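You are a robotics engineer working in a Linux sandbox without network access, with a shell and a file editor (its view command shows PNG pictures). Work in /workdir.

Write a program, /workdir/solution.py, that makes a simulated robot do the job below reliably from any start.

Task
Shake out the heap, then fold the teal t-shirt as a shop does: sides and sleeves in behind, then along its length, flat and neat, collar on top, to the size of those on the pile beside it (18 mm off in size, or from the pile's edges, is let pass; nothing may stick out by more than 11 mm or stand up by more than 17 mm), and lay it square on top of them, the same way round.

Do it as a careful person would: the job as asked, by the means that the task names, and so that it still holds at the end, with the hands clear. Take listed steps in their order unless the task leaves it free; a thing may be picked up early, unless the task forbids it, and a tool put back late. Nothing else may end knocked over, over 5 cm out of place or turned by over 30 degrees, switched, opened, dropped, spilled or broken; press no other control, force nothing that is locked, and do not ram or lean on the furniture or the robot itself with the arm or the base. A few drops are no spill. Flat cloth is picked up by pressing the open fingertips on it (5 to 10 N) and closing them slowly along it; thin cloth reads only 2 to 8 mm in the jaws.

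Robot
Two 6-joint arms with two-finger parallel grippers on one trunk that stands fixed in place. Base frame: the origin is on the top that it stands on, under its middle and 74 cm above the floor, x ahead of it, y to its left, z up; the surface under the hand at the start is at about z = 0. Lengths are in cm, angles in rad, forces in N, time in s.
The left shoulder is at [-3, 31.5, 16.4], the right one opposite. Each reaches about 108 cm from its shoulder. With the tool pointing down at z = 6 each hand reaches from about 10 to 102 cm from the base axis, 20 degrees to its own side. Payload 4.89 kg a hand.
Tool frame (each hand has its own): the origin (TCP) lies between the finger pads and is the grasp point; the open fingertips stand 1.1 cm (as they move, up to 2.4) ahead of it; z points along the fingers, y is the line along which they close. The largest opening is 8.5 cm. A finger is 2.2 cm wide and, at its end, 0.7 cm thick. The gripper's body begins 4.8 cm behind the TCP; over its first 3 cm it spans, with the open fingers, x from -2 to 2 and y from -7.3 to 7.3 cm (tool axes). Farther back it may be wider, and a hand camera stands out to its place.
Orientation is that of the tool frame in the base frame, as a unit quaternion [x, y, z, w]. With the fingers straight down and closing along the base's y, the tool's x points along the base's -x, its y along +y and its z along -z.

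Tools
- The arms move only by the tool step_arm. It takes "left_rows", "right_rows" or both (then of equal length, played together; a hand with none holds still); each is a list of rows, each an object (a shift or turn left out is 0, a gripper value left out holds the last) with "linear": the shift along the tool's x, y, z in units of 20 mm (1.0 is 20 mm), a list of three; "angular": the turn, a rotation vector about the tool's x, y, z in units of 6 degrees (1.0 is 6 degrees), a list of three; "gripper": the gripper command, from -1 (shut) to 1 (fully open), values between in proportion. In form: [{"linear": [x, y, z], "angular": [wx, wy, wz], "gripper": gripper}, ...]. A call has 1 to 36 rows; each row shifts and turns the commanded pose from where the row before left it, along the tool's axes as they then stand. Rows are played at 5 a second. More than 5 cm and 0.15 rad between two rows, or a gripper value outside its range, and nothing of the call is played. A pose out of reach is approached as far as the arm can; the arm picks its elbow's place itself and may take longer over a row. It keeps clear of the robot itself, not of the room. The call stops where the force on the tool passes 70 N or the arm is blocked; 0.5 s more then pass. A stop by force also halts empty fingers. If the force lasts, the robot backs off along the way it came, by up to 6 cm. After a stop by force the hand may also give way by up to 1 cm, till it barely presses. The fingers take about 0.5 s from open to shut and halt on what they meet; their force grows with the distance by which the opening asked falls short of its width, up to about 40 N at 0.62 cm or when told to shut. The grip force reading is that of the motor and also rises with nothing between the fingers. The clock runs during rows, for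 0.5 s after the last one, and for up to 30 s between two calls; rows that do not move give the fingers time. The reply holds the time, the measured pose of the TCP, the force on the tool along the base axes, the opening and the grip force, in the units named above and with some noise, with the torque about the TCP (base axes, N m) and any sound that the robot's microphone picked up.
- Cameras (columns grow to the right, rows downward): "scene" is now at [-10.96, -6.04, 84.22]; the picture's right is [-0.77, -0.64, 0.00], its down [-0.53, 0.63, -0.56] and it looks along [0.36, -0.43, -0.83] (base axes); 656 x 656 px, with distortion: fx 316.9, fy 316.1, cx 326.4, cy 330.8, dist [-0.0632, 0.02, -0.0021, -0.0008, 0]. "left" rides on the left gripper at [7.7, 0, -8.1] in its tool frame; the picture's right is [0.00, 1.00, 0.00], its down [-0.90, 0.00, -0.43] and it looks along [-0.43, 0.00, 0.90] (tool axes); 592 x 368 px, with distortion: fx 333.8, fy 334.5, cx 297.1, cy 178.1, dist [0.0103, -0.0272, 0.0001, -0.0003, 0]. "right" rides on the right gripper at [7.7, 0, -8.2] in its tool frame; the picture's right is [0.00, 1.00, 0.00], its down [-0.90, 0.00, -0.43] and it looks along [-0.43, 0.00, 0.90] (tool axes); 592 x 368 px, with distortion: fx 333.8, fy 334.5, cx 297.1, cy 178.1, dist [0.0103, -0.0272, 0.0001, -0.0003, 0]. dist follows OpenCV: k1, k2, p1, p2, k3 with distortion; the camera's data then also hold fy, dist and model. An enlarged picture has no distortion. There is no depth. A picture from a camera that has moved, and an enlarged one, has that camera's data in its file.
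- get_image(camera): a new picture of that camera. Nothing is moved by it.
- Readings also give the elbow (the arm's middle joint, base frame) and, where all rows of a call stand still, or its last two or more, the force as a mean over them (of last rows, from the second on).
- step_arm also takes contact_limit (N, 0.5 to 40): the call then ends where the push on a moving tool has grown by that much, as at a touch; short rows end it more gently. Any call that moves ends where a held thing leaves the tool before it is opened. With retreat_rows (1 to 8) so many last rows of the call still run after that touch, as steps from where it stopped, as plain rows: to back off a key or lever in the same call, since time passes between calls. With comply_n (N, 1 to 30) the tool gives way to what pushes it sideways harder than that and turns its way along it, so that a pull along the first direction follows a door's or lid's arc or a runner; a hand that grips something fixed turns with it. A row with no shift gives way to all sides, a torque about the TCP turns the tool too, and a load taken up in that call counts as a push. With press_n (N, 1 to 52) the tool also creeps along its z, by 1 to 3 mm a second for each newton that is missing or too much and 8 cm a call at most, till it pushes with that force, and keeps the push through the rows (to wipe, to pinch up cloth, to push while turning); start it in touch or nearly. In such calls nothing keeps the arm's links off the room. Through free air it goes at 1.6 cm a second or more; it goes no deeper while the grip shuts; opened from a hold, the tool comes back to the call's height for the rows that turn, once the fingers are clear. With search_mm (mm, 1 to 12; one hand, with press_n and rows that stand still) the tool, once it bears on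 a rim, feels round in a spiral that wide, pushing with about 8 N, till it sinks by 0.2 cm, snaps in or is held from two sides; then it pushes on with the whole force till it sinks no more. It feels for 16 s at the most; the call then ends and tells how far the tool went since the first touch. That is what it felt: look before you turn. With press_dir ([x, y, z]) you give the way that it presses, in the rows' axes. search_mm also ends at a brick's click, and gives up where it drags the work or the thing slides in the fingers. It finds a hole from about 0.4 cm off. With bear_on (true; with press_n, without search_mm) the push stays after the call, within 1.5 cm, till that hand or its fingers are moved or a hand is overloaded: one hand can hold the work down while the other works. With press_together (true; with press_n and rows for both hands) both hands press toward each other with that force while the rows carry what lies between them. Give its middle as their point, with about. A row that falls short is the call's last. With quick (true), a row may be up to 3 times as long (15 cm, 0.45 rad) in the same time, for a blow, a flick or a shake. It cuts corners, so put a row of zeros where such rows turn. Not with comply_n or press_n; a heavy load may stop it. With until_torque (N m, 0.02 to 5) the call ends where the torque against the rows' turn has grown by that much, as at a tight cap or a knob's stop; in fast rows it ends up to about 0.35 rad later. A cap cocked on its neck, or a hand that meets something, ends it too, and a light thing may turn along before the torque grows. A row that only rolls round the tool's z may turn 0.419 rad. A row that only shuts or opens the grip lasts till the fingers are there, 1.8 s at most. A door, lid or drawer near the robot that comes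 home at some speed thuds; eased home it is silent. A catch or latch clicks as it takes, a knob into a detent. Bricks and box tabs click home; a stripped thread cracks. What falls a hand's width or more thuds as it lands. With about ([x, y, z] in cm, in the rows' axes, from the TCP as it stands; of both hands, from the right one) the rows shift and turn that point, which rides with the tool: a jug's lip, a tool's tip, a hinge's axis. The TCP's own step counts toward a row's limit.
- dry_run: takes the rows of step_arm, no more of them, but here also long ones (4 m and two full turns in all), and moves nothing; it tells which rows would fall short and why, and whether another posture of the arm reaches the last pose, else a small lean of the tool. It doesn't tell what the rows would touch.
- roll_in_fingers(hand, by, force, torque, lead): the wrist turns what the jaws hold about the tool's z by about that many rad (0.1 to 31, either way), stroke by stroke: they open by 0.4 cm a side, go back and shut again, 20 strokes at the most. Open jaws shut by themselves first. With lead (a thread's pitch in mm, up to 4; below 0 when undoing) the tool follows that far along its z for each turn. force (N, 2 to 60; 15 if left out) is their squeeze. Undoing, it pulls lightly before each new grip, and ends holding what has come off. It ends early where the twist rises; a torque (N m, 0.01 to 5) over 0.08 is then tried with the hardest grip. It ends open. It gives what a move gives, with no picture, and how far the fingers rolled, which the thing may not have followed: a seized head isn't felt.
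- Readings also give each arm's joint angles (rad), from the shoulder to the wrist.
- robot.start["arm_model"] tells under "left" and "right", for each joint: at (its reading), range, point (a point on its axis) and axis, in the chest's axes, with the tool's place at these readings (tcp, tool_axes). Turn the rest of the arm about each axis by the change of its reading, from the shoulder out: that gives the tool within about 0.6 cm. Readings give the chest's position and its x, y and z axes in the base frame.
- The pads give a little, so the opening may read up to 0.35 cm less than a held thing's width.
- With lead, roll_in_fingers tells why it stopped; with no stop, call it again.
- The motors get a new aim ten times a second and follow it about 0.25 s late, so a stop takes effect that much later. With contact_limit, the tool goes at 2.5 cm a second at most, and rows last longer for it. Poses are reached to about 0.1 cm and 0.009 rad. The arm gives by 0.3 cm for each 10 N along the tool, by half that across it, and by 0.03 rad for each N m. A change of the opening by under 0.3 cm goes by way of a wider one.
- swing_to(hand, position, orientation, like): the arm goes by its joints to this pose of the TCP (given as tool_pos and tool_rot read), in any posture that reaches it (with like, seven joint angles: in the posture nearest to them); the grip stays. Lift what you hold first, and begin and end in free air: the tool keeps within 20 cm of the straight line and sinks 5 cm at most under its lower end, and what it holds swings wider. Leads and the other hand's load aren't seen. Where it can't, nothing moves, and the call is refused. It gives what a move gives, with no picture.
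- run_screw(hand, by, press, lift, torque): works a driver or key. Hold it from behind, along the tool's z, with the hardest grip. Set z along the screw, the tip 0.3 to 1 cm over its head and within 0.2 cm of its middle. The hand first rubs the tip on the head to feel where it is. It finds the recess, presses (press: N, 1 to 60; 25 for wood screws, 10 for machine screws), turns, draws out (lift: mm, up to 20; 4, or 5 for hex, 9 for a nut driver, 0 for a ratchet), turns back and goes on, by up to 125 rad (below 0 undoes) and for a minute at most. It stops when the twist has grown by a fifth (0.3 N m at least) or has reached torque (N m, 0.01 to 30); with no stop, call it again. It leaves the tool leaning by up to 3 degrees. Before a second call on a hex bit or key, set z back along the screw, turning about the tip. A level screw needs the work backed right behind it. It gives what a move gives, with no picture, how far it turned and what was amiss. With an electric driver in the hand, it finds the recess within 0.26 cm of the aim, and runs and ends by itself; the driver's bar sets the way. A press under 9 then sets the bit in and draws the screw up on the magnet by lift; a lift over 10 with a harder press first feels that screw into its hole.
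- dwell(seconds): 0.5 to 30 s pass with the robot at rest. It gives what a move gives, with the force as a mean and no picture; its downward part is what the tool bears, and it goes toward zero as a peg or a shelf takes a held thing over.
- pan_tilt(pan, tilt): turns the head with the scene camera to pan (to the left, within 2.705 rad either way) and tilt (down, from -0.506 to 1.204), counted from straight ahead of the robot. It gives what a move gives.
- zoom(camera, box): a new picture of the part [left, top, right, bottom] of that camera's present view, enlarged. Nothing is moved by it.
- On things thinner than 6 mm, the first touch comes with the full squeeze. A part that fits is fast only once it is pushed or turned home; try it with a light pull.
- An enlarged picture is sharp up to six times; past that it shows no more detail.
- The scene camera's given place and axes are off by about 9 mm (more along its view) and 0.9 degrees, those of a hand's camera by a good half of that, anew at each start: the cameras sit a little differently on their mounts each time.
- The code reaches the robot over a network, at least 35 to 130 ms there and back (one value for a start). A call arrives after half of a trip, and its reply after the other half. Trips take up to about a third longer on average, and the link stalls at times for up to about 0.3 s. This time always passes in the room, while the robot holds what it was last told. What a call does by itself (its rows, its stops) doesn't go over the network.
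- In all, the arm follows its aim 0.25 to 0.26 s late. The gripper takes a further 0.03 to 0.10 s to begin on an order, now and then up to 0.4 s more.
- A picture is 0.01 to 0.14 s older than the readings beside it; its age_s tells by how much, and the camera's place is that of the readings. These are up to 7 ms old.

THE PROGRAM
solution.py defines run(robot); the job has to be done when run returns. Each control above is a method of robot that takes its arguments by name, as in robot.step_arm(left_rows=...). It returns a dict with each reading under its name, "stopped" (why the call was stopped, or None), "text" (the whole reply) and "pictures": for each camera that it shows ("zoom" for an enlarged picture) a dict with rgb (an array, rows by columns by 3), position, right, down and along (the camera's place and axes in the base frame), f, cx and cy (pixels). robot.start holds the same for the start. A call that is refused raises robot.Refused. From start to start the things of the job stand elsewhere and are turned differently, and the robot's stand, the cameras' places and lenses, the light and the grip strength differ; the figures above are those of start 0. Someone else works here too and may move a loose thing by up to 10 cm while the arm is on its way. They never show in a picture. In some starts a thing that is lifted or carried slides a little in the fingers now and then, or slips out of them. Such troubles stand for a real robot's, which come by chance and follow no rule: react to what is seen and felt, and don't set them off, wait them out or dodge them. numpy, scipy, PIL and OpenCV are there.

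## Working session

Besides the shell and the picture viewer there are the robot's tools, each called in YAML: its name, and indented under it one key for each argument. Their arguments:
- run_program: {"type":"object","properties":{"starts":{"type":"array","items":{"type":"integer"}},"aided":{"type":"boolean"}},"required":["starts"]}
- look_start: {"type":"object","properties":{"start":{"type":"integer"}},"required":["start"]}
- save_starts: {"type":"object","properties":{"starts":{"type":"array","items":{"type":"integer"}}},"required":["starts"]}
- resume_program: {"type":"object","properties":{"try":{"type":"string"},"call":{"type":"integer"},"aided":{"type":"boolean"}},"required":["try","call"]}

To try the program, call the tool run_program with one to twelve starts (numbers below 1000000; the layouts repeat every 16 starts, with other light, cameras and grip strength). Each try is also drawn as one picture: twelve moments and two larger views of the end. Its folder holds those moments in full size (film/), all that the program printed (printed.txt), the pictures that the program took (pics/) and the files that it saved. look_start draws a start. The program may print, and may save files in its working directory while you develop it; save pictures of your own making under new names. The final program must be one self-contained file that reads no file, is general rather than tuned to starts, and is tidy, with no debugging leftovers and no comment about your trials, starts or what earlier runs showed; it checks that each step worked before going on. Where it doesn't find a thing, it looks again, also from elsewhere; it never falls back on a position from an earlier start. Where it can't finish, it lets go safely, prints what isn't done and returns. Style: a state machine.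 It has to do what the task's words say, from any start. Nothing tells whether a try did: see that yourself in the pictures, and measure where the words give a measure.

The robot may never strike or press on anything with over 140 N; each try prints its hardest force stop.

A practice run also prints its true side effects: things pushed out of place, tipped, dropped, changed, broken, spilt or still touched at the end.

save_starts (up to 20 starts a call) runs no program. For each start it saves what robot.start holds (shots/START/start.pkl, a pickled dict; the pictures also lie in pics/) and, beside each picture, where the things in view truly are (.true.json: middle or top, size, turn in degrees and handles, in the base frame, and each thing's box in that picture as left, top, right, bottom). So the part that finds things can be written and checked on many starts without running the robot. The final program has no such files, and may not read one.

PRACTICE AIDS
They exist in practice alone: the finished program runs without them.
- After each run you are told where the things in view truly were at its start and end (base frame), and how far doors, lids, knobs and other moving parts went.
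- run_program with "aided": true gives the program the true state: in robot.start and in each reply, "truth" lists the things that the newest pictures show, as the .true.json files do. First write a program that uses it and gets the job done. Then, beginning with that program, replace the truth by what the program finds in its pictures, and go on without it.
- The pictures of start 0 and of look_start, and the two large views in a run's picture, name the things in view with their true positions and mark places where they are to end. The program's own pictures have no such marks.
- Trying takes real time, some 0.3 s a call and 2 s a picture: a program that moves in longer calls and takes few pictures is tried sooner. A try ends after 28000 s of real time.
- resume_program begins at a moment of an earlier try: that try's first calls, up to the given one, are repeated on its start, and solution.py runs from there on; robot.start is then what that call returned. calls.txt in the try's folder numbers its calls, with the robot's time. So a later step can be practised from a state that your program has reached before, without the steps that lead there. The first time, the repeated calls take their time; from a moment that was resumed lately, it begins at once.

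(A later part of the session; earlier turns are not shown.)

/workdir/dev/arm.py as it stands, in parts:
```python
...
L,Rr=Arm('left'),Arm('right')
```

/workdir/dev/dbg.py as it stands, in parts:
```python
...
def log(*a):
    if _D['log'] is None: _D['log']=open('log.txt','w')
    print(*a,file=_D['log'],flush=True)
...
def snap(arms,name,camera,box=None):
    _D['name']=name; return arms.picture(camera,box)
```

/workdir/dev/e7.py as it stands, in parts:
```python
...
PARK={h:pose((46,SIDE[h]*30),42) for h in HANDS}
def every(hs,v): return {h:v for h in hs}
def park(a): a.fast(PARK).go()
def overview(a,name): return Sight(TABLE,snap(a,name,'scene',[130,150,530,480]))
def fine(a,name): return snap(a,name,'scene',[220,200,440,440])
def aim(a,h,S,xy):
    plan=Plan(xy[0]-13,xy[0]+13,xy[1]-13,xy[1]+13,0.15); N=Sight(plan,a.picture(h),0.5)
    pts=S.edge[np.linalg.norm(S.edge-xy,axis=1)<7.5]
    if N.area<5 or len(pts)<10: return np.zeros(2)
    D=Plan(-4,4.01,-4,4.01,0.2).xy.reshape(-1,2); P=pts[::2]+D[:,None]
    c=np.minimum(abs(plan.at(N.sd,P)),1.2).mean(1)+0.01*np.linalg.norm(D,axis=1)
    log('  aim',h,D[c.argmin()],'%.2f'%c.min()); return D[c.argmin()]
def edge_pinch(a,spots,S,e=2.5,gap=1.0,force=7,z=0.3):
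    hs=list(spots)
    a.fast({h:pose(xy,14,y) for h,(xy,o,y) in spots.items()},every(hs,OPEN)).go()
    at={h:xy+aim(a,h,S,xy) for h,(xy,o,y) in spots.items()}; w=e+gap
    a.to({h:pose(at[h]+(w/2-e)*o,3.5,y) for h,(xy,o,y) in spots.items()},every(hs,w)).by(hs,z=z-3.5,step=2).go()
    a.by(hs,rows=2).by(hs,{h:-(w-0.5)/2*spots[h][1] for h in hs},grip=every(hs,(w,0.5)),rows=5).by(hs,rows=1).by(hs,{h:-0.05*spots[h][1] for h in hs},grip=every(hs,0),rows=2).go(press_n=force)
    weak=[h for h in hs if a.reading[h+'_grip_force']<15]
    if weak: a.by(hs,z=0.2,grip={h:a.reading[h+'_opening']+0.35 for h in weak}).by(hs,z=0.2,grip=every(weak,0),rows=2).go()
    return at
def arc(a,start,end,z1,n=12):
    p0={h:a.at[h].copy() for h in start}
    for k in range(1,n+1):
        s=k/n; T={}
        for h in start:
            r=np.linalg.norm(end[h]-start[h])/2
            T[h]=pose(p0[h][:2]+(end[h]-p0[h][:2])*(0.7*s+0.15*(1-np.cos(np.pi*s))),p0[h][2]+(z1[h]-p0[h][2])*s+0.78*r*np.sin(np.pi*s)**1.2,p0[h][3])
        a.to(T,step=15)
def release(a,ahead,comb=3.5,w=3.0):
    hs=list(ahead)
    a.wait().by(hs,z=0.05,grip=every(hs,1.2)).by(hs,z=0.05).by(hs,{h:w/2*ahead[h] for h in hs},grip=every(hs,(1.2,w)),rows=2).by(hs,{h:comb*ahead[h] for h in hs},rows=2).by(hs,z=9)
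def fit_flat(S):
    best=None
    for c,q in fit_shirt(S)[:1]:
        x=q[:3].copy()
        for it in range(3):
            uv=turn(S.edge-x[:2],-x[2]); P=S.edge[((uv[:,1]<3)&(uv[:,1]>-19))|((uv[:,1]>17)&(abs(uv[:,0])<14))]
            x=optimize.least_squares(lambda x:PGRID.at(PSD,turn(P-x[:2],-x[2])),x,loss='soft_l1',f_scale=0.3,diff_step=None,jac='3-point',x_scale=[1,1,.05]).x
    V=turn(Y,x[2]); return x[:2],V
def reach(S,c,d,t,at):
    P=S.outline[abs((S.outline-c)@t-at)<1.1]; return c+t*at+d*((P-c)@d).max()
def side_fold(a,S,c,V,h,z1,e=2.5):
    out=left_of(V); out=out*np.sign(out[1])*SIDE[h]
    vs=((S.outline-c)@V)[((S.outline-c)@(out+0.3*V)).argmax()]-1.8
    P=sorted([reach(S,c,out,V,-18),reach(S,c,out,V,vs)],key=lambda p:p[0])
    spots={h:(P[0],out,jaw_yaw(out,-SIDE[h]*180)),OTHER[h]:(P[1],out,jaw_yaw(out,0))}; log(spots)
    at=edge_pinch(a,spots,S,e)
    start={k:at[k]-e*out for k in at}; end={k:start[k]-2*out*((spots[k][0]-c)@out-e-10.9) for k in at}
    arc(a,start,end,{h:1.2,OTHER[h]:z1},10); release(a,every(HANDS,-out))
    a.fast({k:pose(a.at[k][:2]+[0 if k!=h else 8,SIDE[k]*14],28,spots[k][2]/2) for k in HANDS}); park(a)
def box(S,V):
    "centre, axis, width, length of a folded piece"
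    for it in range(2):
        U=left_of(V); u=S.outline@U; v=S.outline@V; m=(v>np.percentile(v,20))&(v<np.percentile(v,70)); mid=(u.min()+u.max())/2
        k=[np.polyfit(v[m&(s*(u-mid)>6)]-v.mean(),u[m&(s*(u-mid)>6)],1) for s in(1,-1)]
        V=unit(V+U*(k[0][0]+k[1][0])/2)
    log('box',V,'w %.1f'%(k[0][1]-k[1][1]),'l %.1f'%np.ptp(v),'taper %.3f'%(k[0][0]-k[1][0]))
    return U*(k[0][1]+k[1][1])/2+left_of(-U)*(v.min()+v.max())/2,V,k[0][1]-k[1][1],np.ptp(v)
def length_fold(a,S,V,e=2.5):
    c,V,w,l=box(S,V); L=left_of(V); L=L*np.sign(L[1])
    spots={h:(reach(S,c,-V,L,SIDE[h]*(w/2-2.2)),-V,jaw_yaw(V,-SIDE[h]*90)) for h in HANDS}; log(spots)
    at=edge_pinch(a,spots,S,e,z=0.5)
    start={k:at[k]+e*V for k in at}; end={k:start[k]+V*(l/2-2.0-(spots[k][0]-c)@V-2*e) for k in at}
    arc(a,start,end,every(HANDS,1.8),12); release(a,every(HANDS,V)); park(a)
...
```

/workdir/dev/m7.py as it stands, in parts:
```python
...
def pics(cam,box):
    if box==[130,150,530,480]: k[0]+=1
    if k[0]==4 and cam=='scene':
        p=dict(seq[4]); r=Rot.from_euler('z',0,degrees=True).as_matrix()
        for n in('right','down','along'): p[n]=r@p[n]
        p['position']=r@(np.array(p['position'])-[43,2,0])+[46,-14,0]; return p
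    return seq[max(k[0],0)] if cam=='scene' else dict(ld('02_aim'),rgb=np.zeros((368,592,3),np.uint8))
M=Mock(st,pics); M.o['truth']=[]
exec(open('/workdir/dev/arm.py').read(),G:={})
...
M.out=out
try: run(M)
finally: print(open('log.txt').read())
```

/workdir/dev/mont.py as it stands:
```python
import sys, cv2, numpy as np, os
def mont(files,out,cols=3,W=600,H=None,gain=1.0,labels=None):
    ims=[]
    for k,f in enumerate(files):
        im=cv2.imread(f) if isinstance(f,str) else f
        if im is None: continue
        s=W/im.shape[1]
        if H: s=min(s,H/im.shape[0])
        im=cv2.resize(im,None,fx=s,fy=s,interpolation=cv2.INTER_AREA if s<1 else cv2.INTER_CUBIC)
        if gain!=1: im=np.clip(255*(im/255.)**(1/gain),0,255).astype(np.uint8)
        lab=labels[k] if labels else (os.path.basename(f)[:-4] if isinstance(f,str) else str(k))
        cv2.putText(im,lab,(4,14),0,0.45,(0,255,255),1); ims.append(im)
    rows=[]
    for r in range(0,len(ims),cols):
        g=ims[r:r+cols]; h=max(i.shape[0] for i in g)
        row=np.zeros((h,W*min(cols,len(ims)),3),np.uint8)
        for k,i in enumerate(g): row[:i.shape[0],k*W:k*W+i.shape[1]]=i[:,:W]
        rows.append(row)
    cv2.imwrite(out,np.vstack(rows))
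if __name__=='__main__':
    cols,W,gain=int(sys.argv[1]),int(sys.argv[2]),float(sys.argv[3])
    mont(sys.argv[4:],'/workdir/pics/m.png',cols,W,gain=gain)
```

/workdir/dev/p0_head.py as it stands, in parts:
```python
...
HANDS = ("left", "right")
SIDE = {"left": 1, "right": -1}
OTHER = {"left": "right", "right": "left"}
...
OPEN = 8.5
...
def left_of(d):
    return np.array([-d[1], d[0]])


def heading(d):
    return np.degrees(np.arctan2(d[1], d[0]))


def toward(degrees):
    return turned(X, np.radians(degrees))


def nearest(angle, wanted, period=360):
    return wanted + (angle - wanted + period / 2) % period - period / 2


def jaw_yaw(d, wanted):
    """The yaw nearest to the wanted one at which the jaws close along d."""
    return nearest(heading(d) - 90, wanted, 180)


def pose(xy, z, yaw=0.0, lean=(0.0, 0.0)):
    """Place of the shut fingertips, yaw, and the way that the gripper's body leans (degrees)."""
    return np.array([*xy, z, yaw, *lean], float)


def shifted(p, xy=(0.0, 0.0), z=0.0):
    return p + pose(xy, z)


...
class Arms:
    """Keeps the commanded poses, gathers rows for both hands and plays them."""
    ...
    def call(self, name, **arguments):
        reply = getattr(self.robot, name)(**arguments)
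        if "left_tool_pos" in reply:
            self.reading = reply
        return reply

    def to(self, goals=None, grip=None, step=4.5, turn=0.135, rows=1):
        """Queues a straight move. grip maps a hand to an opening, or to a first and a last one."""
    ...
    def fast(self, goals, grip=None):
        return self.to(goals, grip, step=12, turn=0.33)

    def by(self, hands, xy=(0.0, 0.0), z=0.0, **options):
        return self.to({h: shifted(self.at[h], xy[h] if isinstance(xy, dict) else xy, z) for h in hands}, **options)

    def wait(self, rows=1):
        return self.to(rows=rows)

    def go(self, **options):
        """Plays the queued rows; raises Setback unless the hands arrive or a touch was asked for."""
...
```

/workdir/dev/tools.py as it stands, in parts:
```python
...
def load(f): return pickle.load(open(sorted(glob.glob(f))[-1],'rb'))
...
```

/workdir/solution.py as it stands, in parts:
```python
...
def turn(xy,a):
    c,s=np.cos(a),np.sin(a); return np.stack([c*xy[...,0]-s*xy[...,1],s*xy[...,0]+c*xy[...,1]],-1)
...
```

View /workdir/pics/m.png

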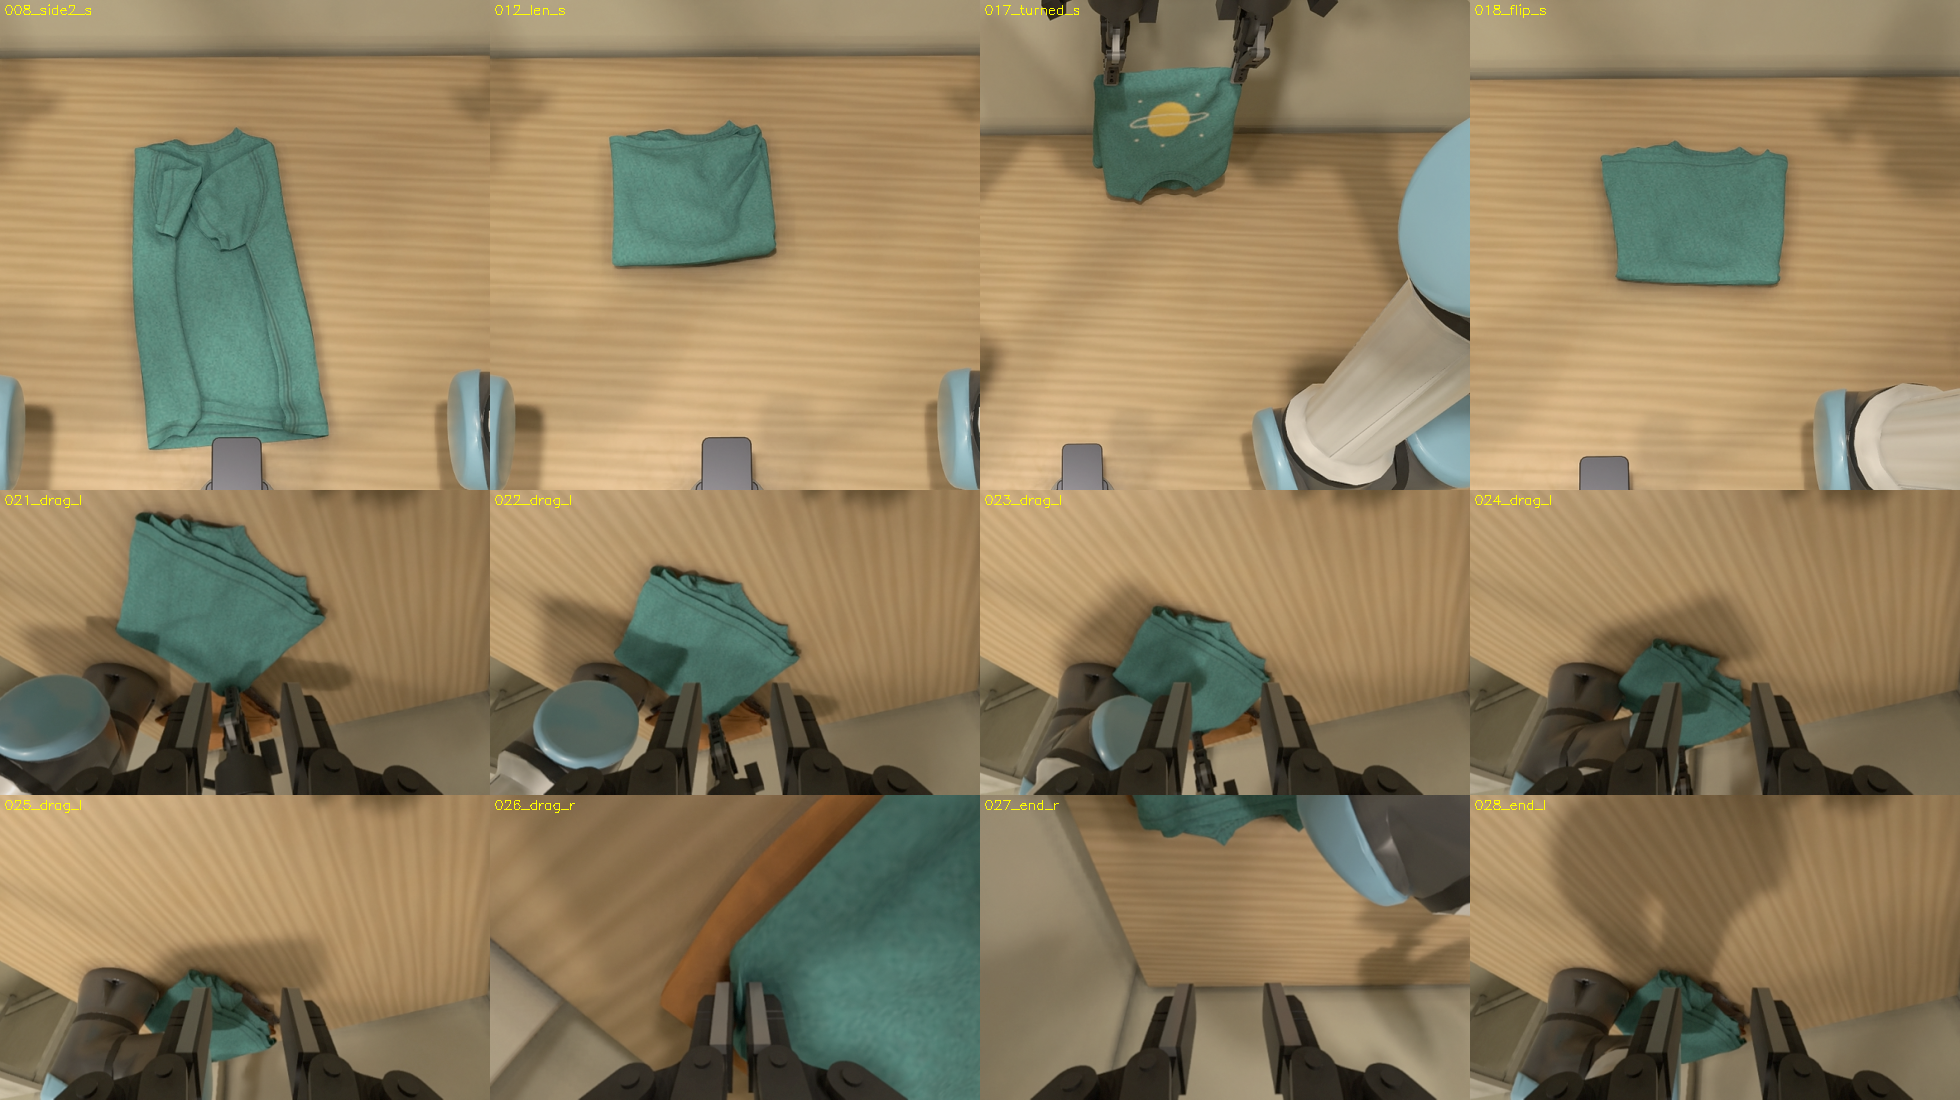

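```bash
cd /workdir; python3 - <<'E'
exec(open('dev/tools.py').read())
for f in sorted(glob.glob('runs/010_start13/0*.pkl')):
    p=load(f); T=p['truth'] or []
    print(os.path.basename(f)[:14],[(t['name'][:8],t['centre'],t.get('yaw',t.get('top_z')),t.get('corners',t.get('tilt'))) for t in T if 'grey' not in t['name']])
E
python3 dev/mont.py 2 900 1.3 runs/010_start13/021*.png runs/010_start13/023*.png runs/010_start13/film/1[01]*.png
```

```text
001_flat_s.pkl [('teal t-s', [33.9, 2.1, 0.4], 3.3, [[46.9, 24.2, 0.8], [9.0, 16.4, 0.2], [9.9, -16.6, 0.5], [47.9, -22.9, 0.4]])]
002_aim_r.pkl [('teal t-s', [33.9, 2.1, 0.4], 3.3, [[46.9, 24.2, 0.8], [9.0, 16.4, 0.2], [9.9, -16.6, 0.5], [47.9, -22.9, 0.4]])]
003_aim_l.pkl [('teal t-s', [33.9, 2.1, 0.4], 3.3, [[46.9, 24.2, 0.8], [9.0, 16.4, 0.2], [9.9, -16.6, 0.5], [47.9, -22.9, 0.4]])]
004_side1_s.pk [('teal t-s', [33.4, 4.7, 0.6], 3.4, [[46.9, 24.2, 0.8], [8.9, 16.4, 0.2], [9.6, -11.3, 1.3], [53.8, -5.4, 1.1]])]
005_o_s.pkl [('teal t-s', [33.4, 4.7, 0.6], 3.4, [[46.9, 24.2, 0.8], [8.9, 16.4, 0.2], [9.6, -11.3, 1.3], [53.8, -5.4, 1.1]])]
006_aim_l.pkl [('teal t-s', [33.4, 4.7, 0.6], 3.4, [[46.9, 24.2, 0.8], [8.9, 16.4, 0.2], [9.6, -11.3, 1.3], [53.8, -5.4, 1.1]])]
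007_aim_r.pkl [('teal t-s', [33.4, 4.7, 0.6], 3.4, [[46.9, 24.2, 0.8], [8.9, 16.4, 0.2], [9.6, -11.3, 1.3], [53.8, -5.4, 1.1]])]
008_side2_s.pk [('teal t-s', [33.6, 2.8, 0.7], 2.9, [[53.0, 14.6, 0.8], [8.1, 10.7, 1.0], [9.6, -11.2, 1.3], [53.8, -5.4, 1.1]])]
009_o_s.pkl [('teal t-s', [33.6, 2.8, 0.7], 2.9, [[53.0, 14.6, 0.8], [8.1, 10.7, 1.0], [9.6, -11.2, 1.3], [53.8, -5.4, 1.1]])]
010_aim_l.pkl [('teal t-s', [33.6, 2.8, 0.7], 2.9, [[53.0, 14.6, 0.8], [8.1, 10.7, 1.0], [9.6, -11.2, 1.3], [53.8, -5.4, 1.1]])]
011_aim_r.pkl [('teal t-s', [33.6, 2.8, 0.7], 2.9, [[53.0, 14.6, 0.8], [8.1, 10.7, 1.0], [9.6, -11.2, 1.3], [53.8, -5.4, 1.1]])]
012_len_s.pkl [('teal t-s', [44.2, 4.5, 1.3], 4.5, [[54.0, 17.3, 2.3], [33.1, 15.5, 1.1], [34.8, -6.9, 2.5], [56.3, -4.8, 2.1]])]
013_o_s.pkl [('teal t-s', [44.2, 4.5, 1.3], 4.5, [[54.0, 17.3, 2.3], [33.1, 15.5, 1.1], [34.8, -6.9, 2.5], [56.3, -4.8, 2.1]])]
014_aim_l.pkl [('teal t-s', [44.2, 4.5, 1.3], 4.5, [[54.0, 17.3, 2.3], [33.1, 15.5, 1.1], [34.8, -6.9, 2.5], [56.3, -4.8, 2.1]])]
015_aim_r.pkl [('teal t-s', [44.2, 4.5, 1.3], 4.5, [[54.0, 17.3, 2.3], [33.1, 15.5, 1.1], [34.8, -6.9, 2.5], [56.3, -4.8, 2.1]])]
016_hang_s.pkl [('teal t-s', [51.6, 5.2, 15.3], 27.3, [[56.8, 16.4, 7.3], [48.5, 16.7, 23.4], [51.8, -6.7, 9.3], [58.2, -6.6, 6.7]])]
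017_turned_s.p [('teal t-s', [58.1, -14.1, 15.2], 27.4, [[63.3, -3.2, 6.3], [56.7, -2.5, 22.1], [56.7, -26.0, 6.6], [63.1, -26.3, 6.4]])]
018_flip_s.pkl [('teal t-s', [44.8, -13.9, 1.0], 3.1, [[34.4, -1.7, 0.8], [33.1, -24.2, 1.0], [54.4, -28.2, 1.7], [54.6, 0.0, 2.2]])]
019_o_s.pkl [('teal t-s', [44.8, -13.9, 1.0], 3.1, [[34.4, -1.7, 0.8], [33.1, -24.2, 1.0], [54.4, -28.2, 1.7], [54.6, 0.0, 2.2]])]
020_aim_r.pkl [('teal t-s', [44.8, -13.9, 1.0], 3.1, [[34.4, -1.7, 0.8], [33.1, -24.2, 1.0], [54.4, -28.2, 1.7], [54.6, 0.0, 2.2]]), ('folded o', [17.6, -60.3, 3.1], -82.0, 0)]
021_drag_l.pkl [('teal t-s', [34.1, -34.6, 1.5], 7.6, [[35.7, -17.7, 1.4], [19.0, -29.2, 0.8], [31.1, -47.7, 4.7], [49.3, -42.3, 1.7]]), ('folded o', [17.6, -60.3, 3.1], -82.0, 0)]
022_drag_l.pkl [('teal t-s', [29.9, -40.8, 1.8], 8.4, [[33.3, -24.3, 1.4], [15.5, -34.1, 0.7], [25.4, -53.2, 5.4], [44.0, -50.4, 1.4]]), ('folded o', [17.6, -60.3, 3.1], -82.0, 0)]
023_drag_l.pkl [('teal t-s', [25.5, -46.5, 2.6], 8.2, [[30.0, -30.3, 1.4], [11.8, -39.3, 0.6], [21.1, -59.6, 6.1], [38.0, -57.4, 0.8]]), ('folded o', [17.6, -60.3, 3.1], -82.0, 0)]
024_drag_l.pkl [('teal t-s', [21.2, -52.2, 3.6], 8.1, [[26.8, -36.8, 1.5], [8.1, -45.0, 0.5], [15.6, -65.5, 6.2], [33.8, -63.0, 3.8]]), ('folded o', [17.6, -60.3, 3.1], -82.0, 0)]
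025_drag_l.pkl [('teal t-s', [16.5, -57.8, 4.2], 7.5, [[23.2, -43.0, 0.5], [4.0, -49.5, 1.1], [6.7, -68.7, 4.8], [28.6, -69.3, 4.9]]), ('folded o', [16.1, -62.6, 3.1], -80.0, 0)]
026_drag_r.pkl [('teal t-s', [16.5, -57.8, 4.2], 7.5, [[23.2, -43.0, 0.5], [4.0, -49.5, 1.1], [6.7, -68.7, 4.8], [28.6, -69.3, 4.9]]), ('folded o', [16.1, -62.6, 3.1], -80.0, 0)]
027_end_r.pkl [('teal t-s', [16.5, -57.7, 4.2], 7.3, [[23.2, -43.0, 0.5], [4.0, -49.6, 0.9], [6.8, -70.6, 5.1], [28.3, -70.0, 4.8]]), ('folded o', [16.1, -62.6, 3.1], -80.0, 0)]
028_end_l.pkl [('teal t-s', [16.5, -57.7, 4.2], 7.3, [[23.2, -43.0, 0.5], [4.0, -49.6, 0.9], [6.8, -70.6, 5.1], [28.3, -70.0, 4.8]]), ('folded o', [16.1, -62.6, 3.1], -80.0, 0)]
029_run_r.pkl [('teal t-s', [16.5, -57.7, 4.2], 7.3, [[23.2, -43.0, 0.5], [4.0, -49.6, 0.9], [6.8, -70.6, 5.1], [28.3, -70.0, 4.8]]), ('folded o', [16.1, -62.6, 3.1], -80.0, 0)]
```

View /workdir/pics/m.png

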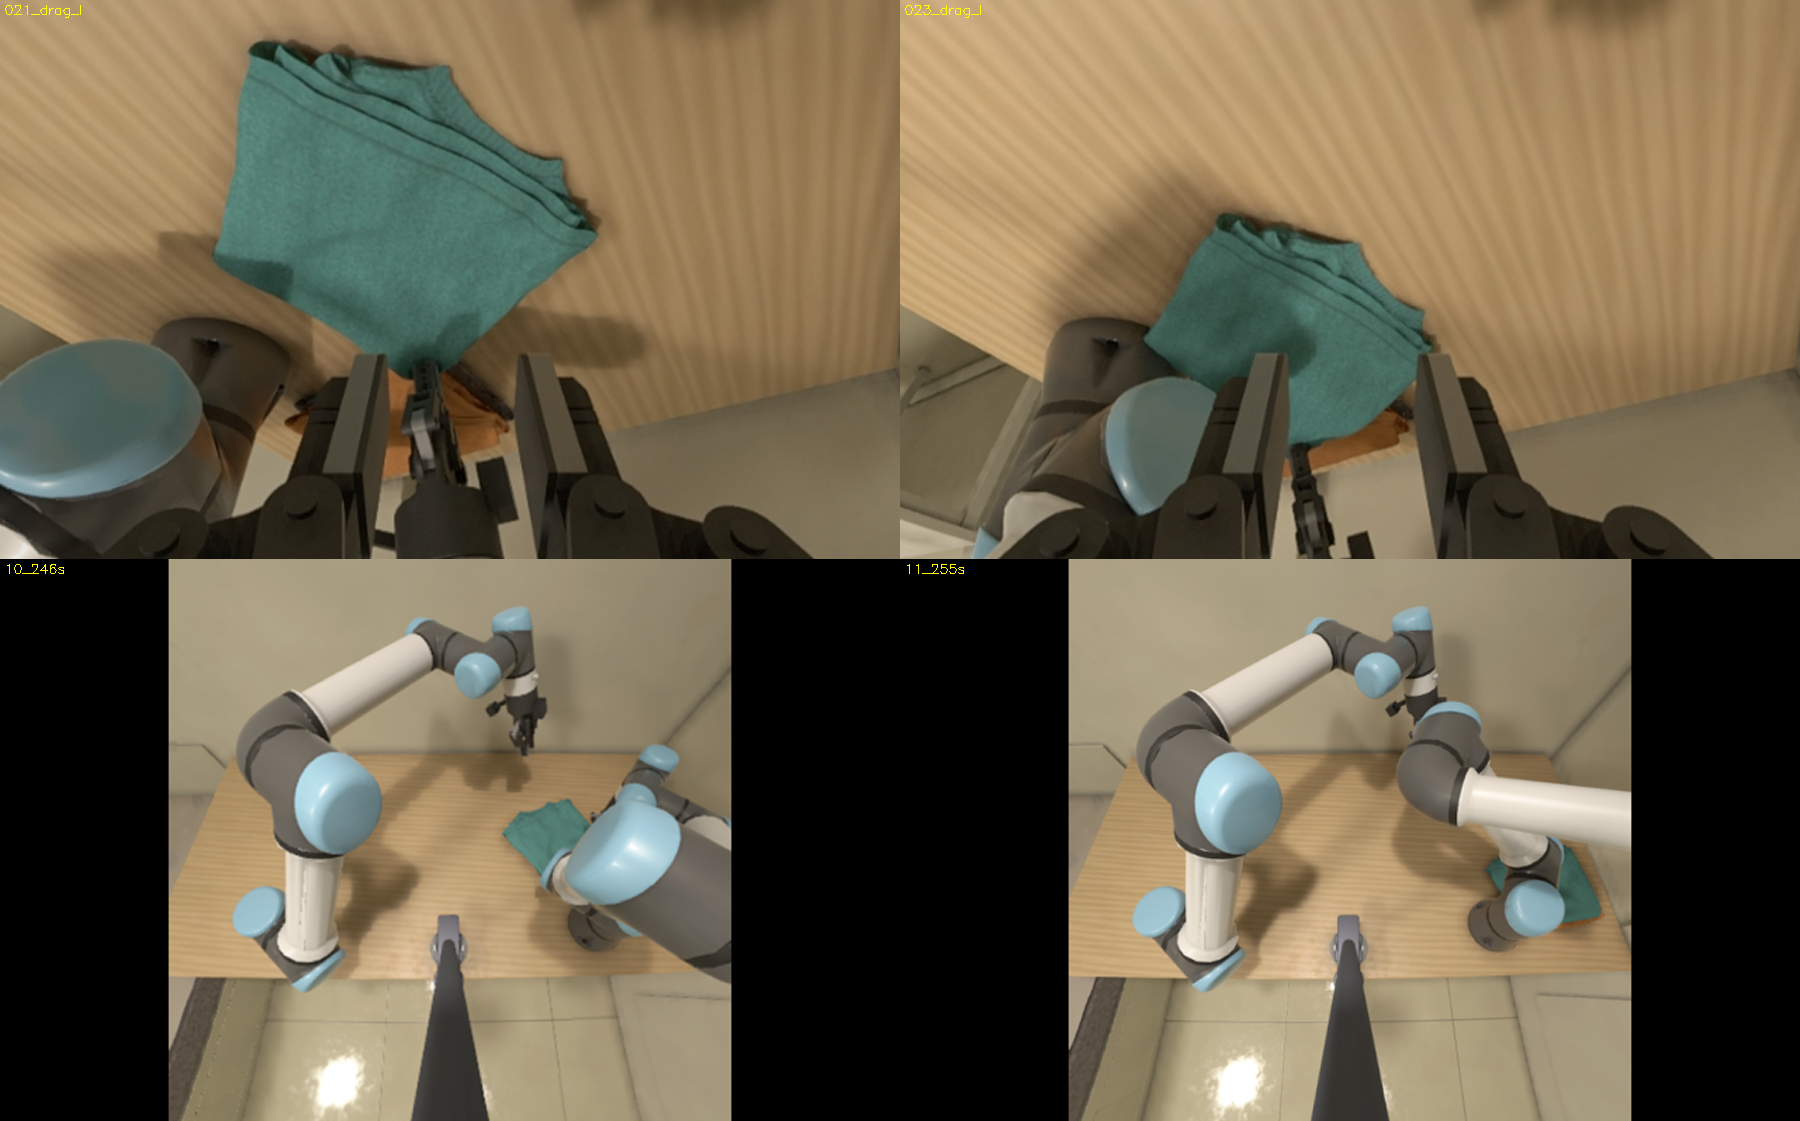

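```bash
cd /workdir; python3 - <<'E'
s=open('dev/e7.py').read()
head=s[:s.index('def edge_pinch')]; arc=s[s.index('def arc('):s.index('def release')]; mid=s[s.index('def fit_flat'):s.index('def side_fold')]; box=s[s.index('def box('):s.index('def length_fold')]
new='''
def edge_pinch(a,spots,S,e=2.5,gap=1.0,force=7,z=0.3,tilt=0,quick=False):
    hs=list(spots)
    a.fast({h:pose(xy,14,y) for h,(xy,o,y) in spots.items()},every(hs,OPEN)).go()
    at={h:xy+aim(a,h,S,xy) for h,(xy,o,y) in spots.items()}; w=e+gap
    a.to({h:pose(at[h]+(w/2-e)*o,3.5,y,o*tilt) for h,(xy,o,y) in spots.items()},every(hs,w)).by(hs,z=z-3.5,step=2).go()
    a.by(hs,rows=2)
    if quick: a.by(hs,{h:-(w-0.3)/2*spots[h][1] for h in hs},grip=every(hs,0),rows=2).by(hs)
    else: a.by(hs,{h:-(w-0.5)/2*spots[h][1] for h in hs},grip=every(hs,(w,0)),rows=5).by(hs)
    a.go(press_n=force)
    weak=[h for h in hs if a.reading[h+'_grip_force']<15]
    if weak: a.by(hs,z=0.2,grip={h:a.reading[h+'_opening']+0.35 for h in weak}).by(hs,z=0.2,grip=every(weak,0),rows=2).go()
    return at
def release(a,ahead,comb=3.5,w=3.0):
    hs=list(ahead); a.go()
    a.by(hs,{h:w/2*ahead[h] for h in hs},grip=every(hs,(0.6,w)),rows=3).wait().by(hs,{h:comb*ahead[h] for h in hs},rows=2).by(hs,z=8).go()
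def side_fold(a,S,c,V,h,z1,e=2.5,quick=False):
    out=left_of(V); out=out*np.sign(out[1])*SIDE[h]
    vs=((S.outline-c)@V)[((S.outline-c)@(out+0.3*V)).argmax()]-1.8
    P=sorted([reach(S,c,out,V,-19),reach(S,c,out,V,vs)],key=lambda p:p[0])
    spots={h:(P[0],out,jaw_yaw(out,-SIDE[h]*180)),OTHER[h]:(P[1],out,jaw_yaw(out,0))}; log(spots)
    at=edge_pinch(a,spots,S,e,quick=quick)
    start={k:at[k]-e*out for k in at}; end={k:start[k]-2*out*((spots[k][0]-c)@out-e-(10.2 if k==h else 10.6)) for k in at}
    arc(a,start,end,{h:1.2,OTHER[h]:z1},10); release(a,every(HANDS,-out))
    a.fast({k:pose(a.at[k][:2]+[0 if k!=h else 8,SIDE[k]*14],28,spots[k][2]/2) for k in HANDS}); park(a)
def length_fold(a,S,V,e=2.5):
    c,V,w,l=box(S,V); L=left_of(V); L=L*np.sign(L[1]); ed=lambda v:[(reach(S,c,s*L,V,v)-c)@L*s for s in(1,-1)]
    (l0,r0),(l1,r1)=ed(-l/2+4),ed(l/2-7); log('edges',l0,r0,l1,r1)
    spots={h:(reach(S,c,-V,L,u),-V,jaw_yaw(V,-SIDE[h]*90)) for h,u in(('left',l0-2.0),('right',2.0-r0))}; log(spots)
    at=edge_pinch(a,spots,S,e,z=0.5,quick=True); side=L*((l1-r1)-(l0-r0))/2
    top=np.mean([(reach(S,c,V,L,(l1-r1)/2+s*8.6)-c)@V for s in(1,-1)]); log('shoulders',top,l/2)
    start={k:at[k]+e*V for k in at}; end={k:start[k]+side+V*(top-0.5-(spots[k][0]-c)@V-2*e) for k in at}
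    arc(a,start,end,every(HANDS,2.2),12); release(a,every(HANDS,V)); park(a)
def pile_now(a):
    T={t['name'].split()[1]:t for t in a.call('get_image',camera='right')['truth']}; log({k:(t['centre'],t.get('yaw'),t.get('top_z'),t.get('corners')) for k,t in T.items()})
    return np.array([*T['orange']['centre'][:2],T['orange']['yaw']+90])
def look_at(a,p): a.fast({'right':pose(p[:2]+[2,0],30,0,(22,0))}).go(); return pile_now(a)
def push(a,path,face,yaw,lean):
    half=(12.2 if face%180==0 else 10.75)+1.1
    def at(p,back=0,z=-0.7):
        n=toward(p[2]+face); return pose(p[:2]-n*(half+back+1.3*np.sin(np.radians(-lean))),z,yaw+p[2],-n*lean)
    a.fast({'right':at(path[0],2.2,12)},{'right':OPEN}).to({'right':at(path[0],2.2)}).go()
    for p in path: a.to({'right':at(p)},step=2.4)
    a.go(); a.to({'right':at(path[-1],2.5)}).to({'right':at(path[-1],3,13)}).go()
def carry(a,S,V,pile,e=3.0):
    c,V,w,l=box(S,V); L=left_of(V); L=L*np.sign(L[1]); ed=[(reach(S,c,s*L,V,l/2-6)-c)@L*s for s in(1,-1)]
    spots={h:(reach(S,c,V,L,u),V,jaw_yaw(V,-SIDE[h]*90)) for h,u in(('left',ed[0]-2.0),('right',2.0-ed[1]))}; log(spots)
    edge_pinch(a,spots,S,e,z=0.8,tilt=7); snap(a,'held','left'); snap(a,'held','right')
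    m=(a.at['left'][:2]+a.at['right'][:2])/2; half=(a.at['left'][:2]-a.at['right'][:2])/2
    def both(m,z,rot): return {h:pose(m+SIDE[h]*turn(half,np.radians(rot)),z,spots[h][2]+rot) for h in HANDS}
    H=np.mean([(spots[h][0]-c)@V for h in HANDS])+l/2-e; D=-toward(pile[2]); rot=nearest(heading(D)-heading(-V),0); log('H',H,'rot',rot)
    a.to(both(m-V*H*0.35,H*0.6,0)).to(both(m-V*H*0.8,H+8,0)).go(); snap(a,'hang','scene',[200,150,460,440])
    goal=pile[:2]+D*(H-l/2); m0=goal-D*(H-0.7)
    a.to(both(m0,H+8,rot)).wait(2).go(); snap(a,'turned','scene',[300,150,560,440])
    a.to(both(m0,H+4.1,rot))
    for s in np.linspace(0,1,9)[1:]: a.to(both(m0+(goal-m0)*s,4.1+1.8+(H-1.8)*(1-s**1.5),rot),step=8)
    release(a,every(HANDS,D)); a.fast({h:shifted(a.at[h],(8,SIDE[h]*4),16) for h in HANDS}); a.fast({'left':PARK['left']})
def run(robot):
    a=Arms(robot); park(a)
    S=overview(a,'flat'); c,V=fit_flat(S); log(c,V)
    side_fold(a,S,c,V,'right',1.4,quick=True); fine(a,'side1'); S=overview(a,'o')
    side_fold(a,S,c,V,'left',2.2,quick=True); fine(a,'side2'); S=overview(a,'o')
    length_fold(a,S,V); fine(a,'len')
    home=look_at(a,np.array([20,-62.])); D=toward(home[2]); way=[home,home+[*(D*7),0],np.array([42,home[1]+7,0])]
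    push(a,way,0,0,25); p=look_at(a,way[-1])
    push(a,[p,np.array([42,-27,0])],90,-90,-5); p=look_at(a,np.array([42,-27])); park(a); S=overview(a,'o')
    carry(a,S,V,p); p=look_at(a,p); snap(a,'laid','right')
    push(a,[p,way[-1]],-90,-90,25); p=look_at(a,way[-1])
    push(a,[p,way[1]-[0,1,0],home-[0,1,0]],180,-180,25); a.fast({'right':pose(home[:2]+[8,0],24,-90,(10,0))}); p=look_at(a,home+[3,0,0]); snap(a,'end','right')
'''
open('dev/e8.py','w').write(head+arc+mid+box+new)
s=open('dev/m7.py').read()
s=s.replace("if k[0]==4 and","if k[0]==9 and").replace("M.o['truth']=[]","M.o['truth']=[{'name':'folded orange t','centre':[17.6,-60.3,3],'yaw':-82}]")
s=s.replace("try: run(M)","""_P=iter([[17.6,-60.3,8],[42,-53,0],[42,-27,0],[42,-27,0],[42,-53,0],[17.6,-60.3,8]])
def pile_now(a): return np.array(next(_P),float)
try: run(M)""")
open('dev/m8.py','w').write(s)
E
cat dev/p0_head.py dev/dbg.py dev/vis_old.py dev/e8.py > solution.py; python3 dev/m8.py | cut -c1-200 | tail -42
```

```text
shoulders 22.505914362217005 24.270512033881012
#28 release<length_fold t 168.1 r7 | 52.3 7.6 2.2 F -0.1 0.2 1.1 o0.4 g25 | 52.2 -6.7 2.2 F -0.2 0.9 0.1 o0.4 g25
#29 release<length_fold t 170.4 r7 | 57.3 7.6 10.2 F -0.1 0.2 1.1 o3.0 g25 | 57.2 -6.7 10.2 F -0.2 0.9 0.1 o3.0 g25
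#30 park<length_fold t 172.1 r7 | 46.0 30.0 42.0 F -0.1 0.2 1.1 o3.0 g25 | 46.0 -30.0 42.0 F -0.2 0.9 0.1 o3.0 g25
#32 look_at<run t 173.6 r7 | 22.0 -62.0 30.0 F -0.2 0.9 0.1 o3.0 g25
#33 push<run t 175.5 r7 | 2.8 -62.4 -0.7 F -0.2 0.9 0.1 o8.5 g25
IK right [ 15.24 -59.26   1.48] [-2.44 -0.85  2.86  1.67  1.33 -2.59] 1.20959663380045
IK right [ 17.4  -58.27   1.48] [-2.39 -1.    2.86  1.54  1.31 -2.53] 1.9990372519125539
IK right [ 19.57 -57.27   1.48] [-2.32 -1.14  2.86  1.43  1.28 -2.44] 2.411766309503278
IK right [ 21.74 -56.28   1.48] [-2.22 -1.24  2.86  1.37  1.24 -2.32] 2.772859580411088
IK right [ 23.9  -55.29   1.48] [-2.08 -1.29  2.86  1.4   1.2  -2.16] 3.473070447893112
IK right [ 26.07 -54.29   1.48] [-1.91 -1.26  2.86  1.52  1.16 -1.96] 4.807138166745841
IK right [ 28.24 -53.3    1.48] [-1.7  -1.13  2.86  1.77  1.14 -1.72] 6.755040772397619
#34 push<run t 178.6 r12 | 29.3 -53.3 -0.7 F -0.2 0.9 0.1 o8.5 g25
IK right [ 25.74 -53.3    1.48] [-2.01 -1.5   2.86  1.22  1.18 -2.05] 3.0947820653053486
#35 push<run t 180.3 r13 | 26.3 -53.3 13.0 F -0.2 0.9 0.1 o8.5 g25
#36 look_at<run t 181.6 r13 | 44.0 -53.3 30.0 F -0.2 0.9 0.1 o8.5 g25
#37 push<run t 183.9 r13 | 42.0 -67.2 -0.7 F -0.2 0.9 0.1 o8.5 g25
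#38 push<run t 187.0 r13 | 42.0 -39.0 -0.7 F -0.2 0.9 0.1 o8.5 g25
#39 push<run t 188.7 r13 | 42.0 -42.0 13.0 F -0.2 0.9 0.1 o8.5 g25
#40 look_at<run t 190.4 r13 | 44.0 -27.0 30.0 F -0.2 0.9 0.1 o8.5 g25
#41 park<run t 191.5 r13 | 46.0 30.0 42.0 F -0.1 0.2 1.1 o3.0 g25 | 46.0 -30.0 42.0 F -0.2 0.9 0.1 o8.5 g25
box [ 1.   -0.03] w 22.3 l 25.0 taper 0.121
{'left': (array([55.78, 10.64]), array([ 1.  , -0.03]), np.float64(-91.81452657718472)), 'right': (array([55.24, -7.91]), array([ 1.  , -0.03]), np.float64(88.18547342281528))}
#43 edge_pinch<carry t 193.2 r14 | 55.8 10.6 14.0 F -0.1 0.2 1.1 o8.5 g25 | 55.2 -7.9 14.0 F -0.2 0.9 0.1 o8.5 g25
#46 edge_pinch<carry t 194.9 r14 | 54.8 10.7 0.8 F -0.1 0.2 1.1 o4.0 g25 | 54.2 -7.9 0.8 F -0.2 0.9 0.1 o4.0 g25
#47 edge_pinch<carry t 197.2 r14 | 53.0 10.7 0.8 F -0.1 0.2 1.1 o0.4 g25 | 52.5 -7.8 0.8 F -0.2 0.9 0.1 o0.4 g25
H 20.25973777241666 rot 1.814526577184722
#50 carry<run t 199.7 r14 | 36.8 11.2 28.3 F -0.1 0.2 1.1 o0.4 g25 | 36.3 -7.3 28.3 F -0.2 0.9 0.1 o0.4 g25
#52 carry<run t 202.4 r15 | 53.8 -17.7 28.3 F -0.1 0.2 1.1 o0.4 g25 | 53.8 -36.3 28.3 F -0.2 0.9 0.1 o0.4 g25
#54 release<carry t 204.9 r15 | 34.2 -17.7 5.9 F -0.1 0.2 1.1 o0.4 g25 | 34.2 -36.3 5.9 F -0.2 0.9 0.1 o0.4 g25
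#55 release<carry t 207.2 r15 | 29.2 -17.7 13.9 F -0.1 0.2 1.1 o3.0 g25 | 29.2 -36.3 13.9 F -0.2 0.9 0.1 o3.0 g25
#56 look_at<run t 210.3 r16 | 46.0 30.0 42.0 F -0.1 0.2 1.1 o3.0 g25 | 44.0 -27.0 30.0 F -0.2 0.9 0.1 o3.0 g25
#58 push<run t 212.8 r16 | 42.0 -13.5 -0.7 F -0.2 0.9 0.1 o8.5 g25
#59 push<run t 215.9 r16 | 42.0 -42.0 -0.7 F -0.2 0.9 0.1 o8.5 g25
#60 push<run t 217.6 r16 | 42.0 -39.0 13.0 F -0.2 0.9 0.1 o8.5 g25
#61 look_at<run t 219.5 r16 | 44.0 -53.3 30.0 F -0.2 0.9 0.1 o8.5 g25
#62 push<run t 222.8 r17 | 57.0 -53.0 -0.7 F -0.2 0.9 0.1 o8.5 g25
#63 push<run t 225.9 r17 | 30.2 -59.5 -0.7 F -0.2 0.9 0.1 o8.5 g25
#64 push<run t 227.6 r17 | 33.2 -59.1 13.0 F -0.2 0.9 0.1 o8.5 g25
#65 look_at<run t 230.3 r17 | 22.6 -60.3 30.0 F -0.2 0.9 0.1 o8.5 g25
```

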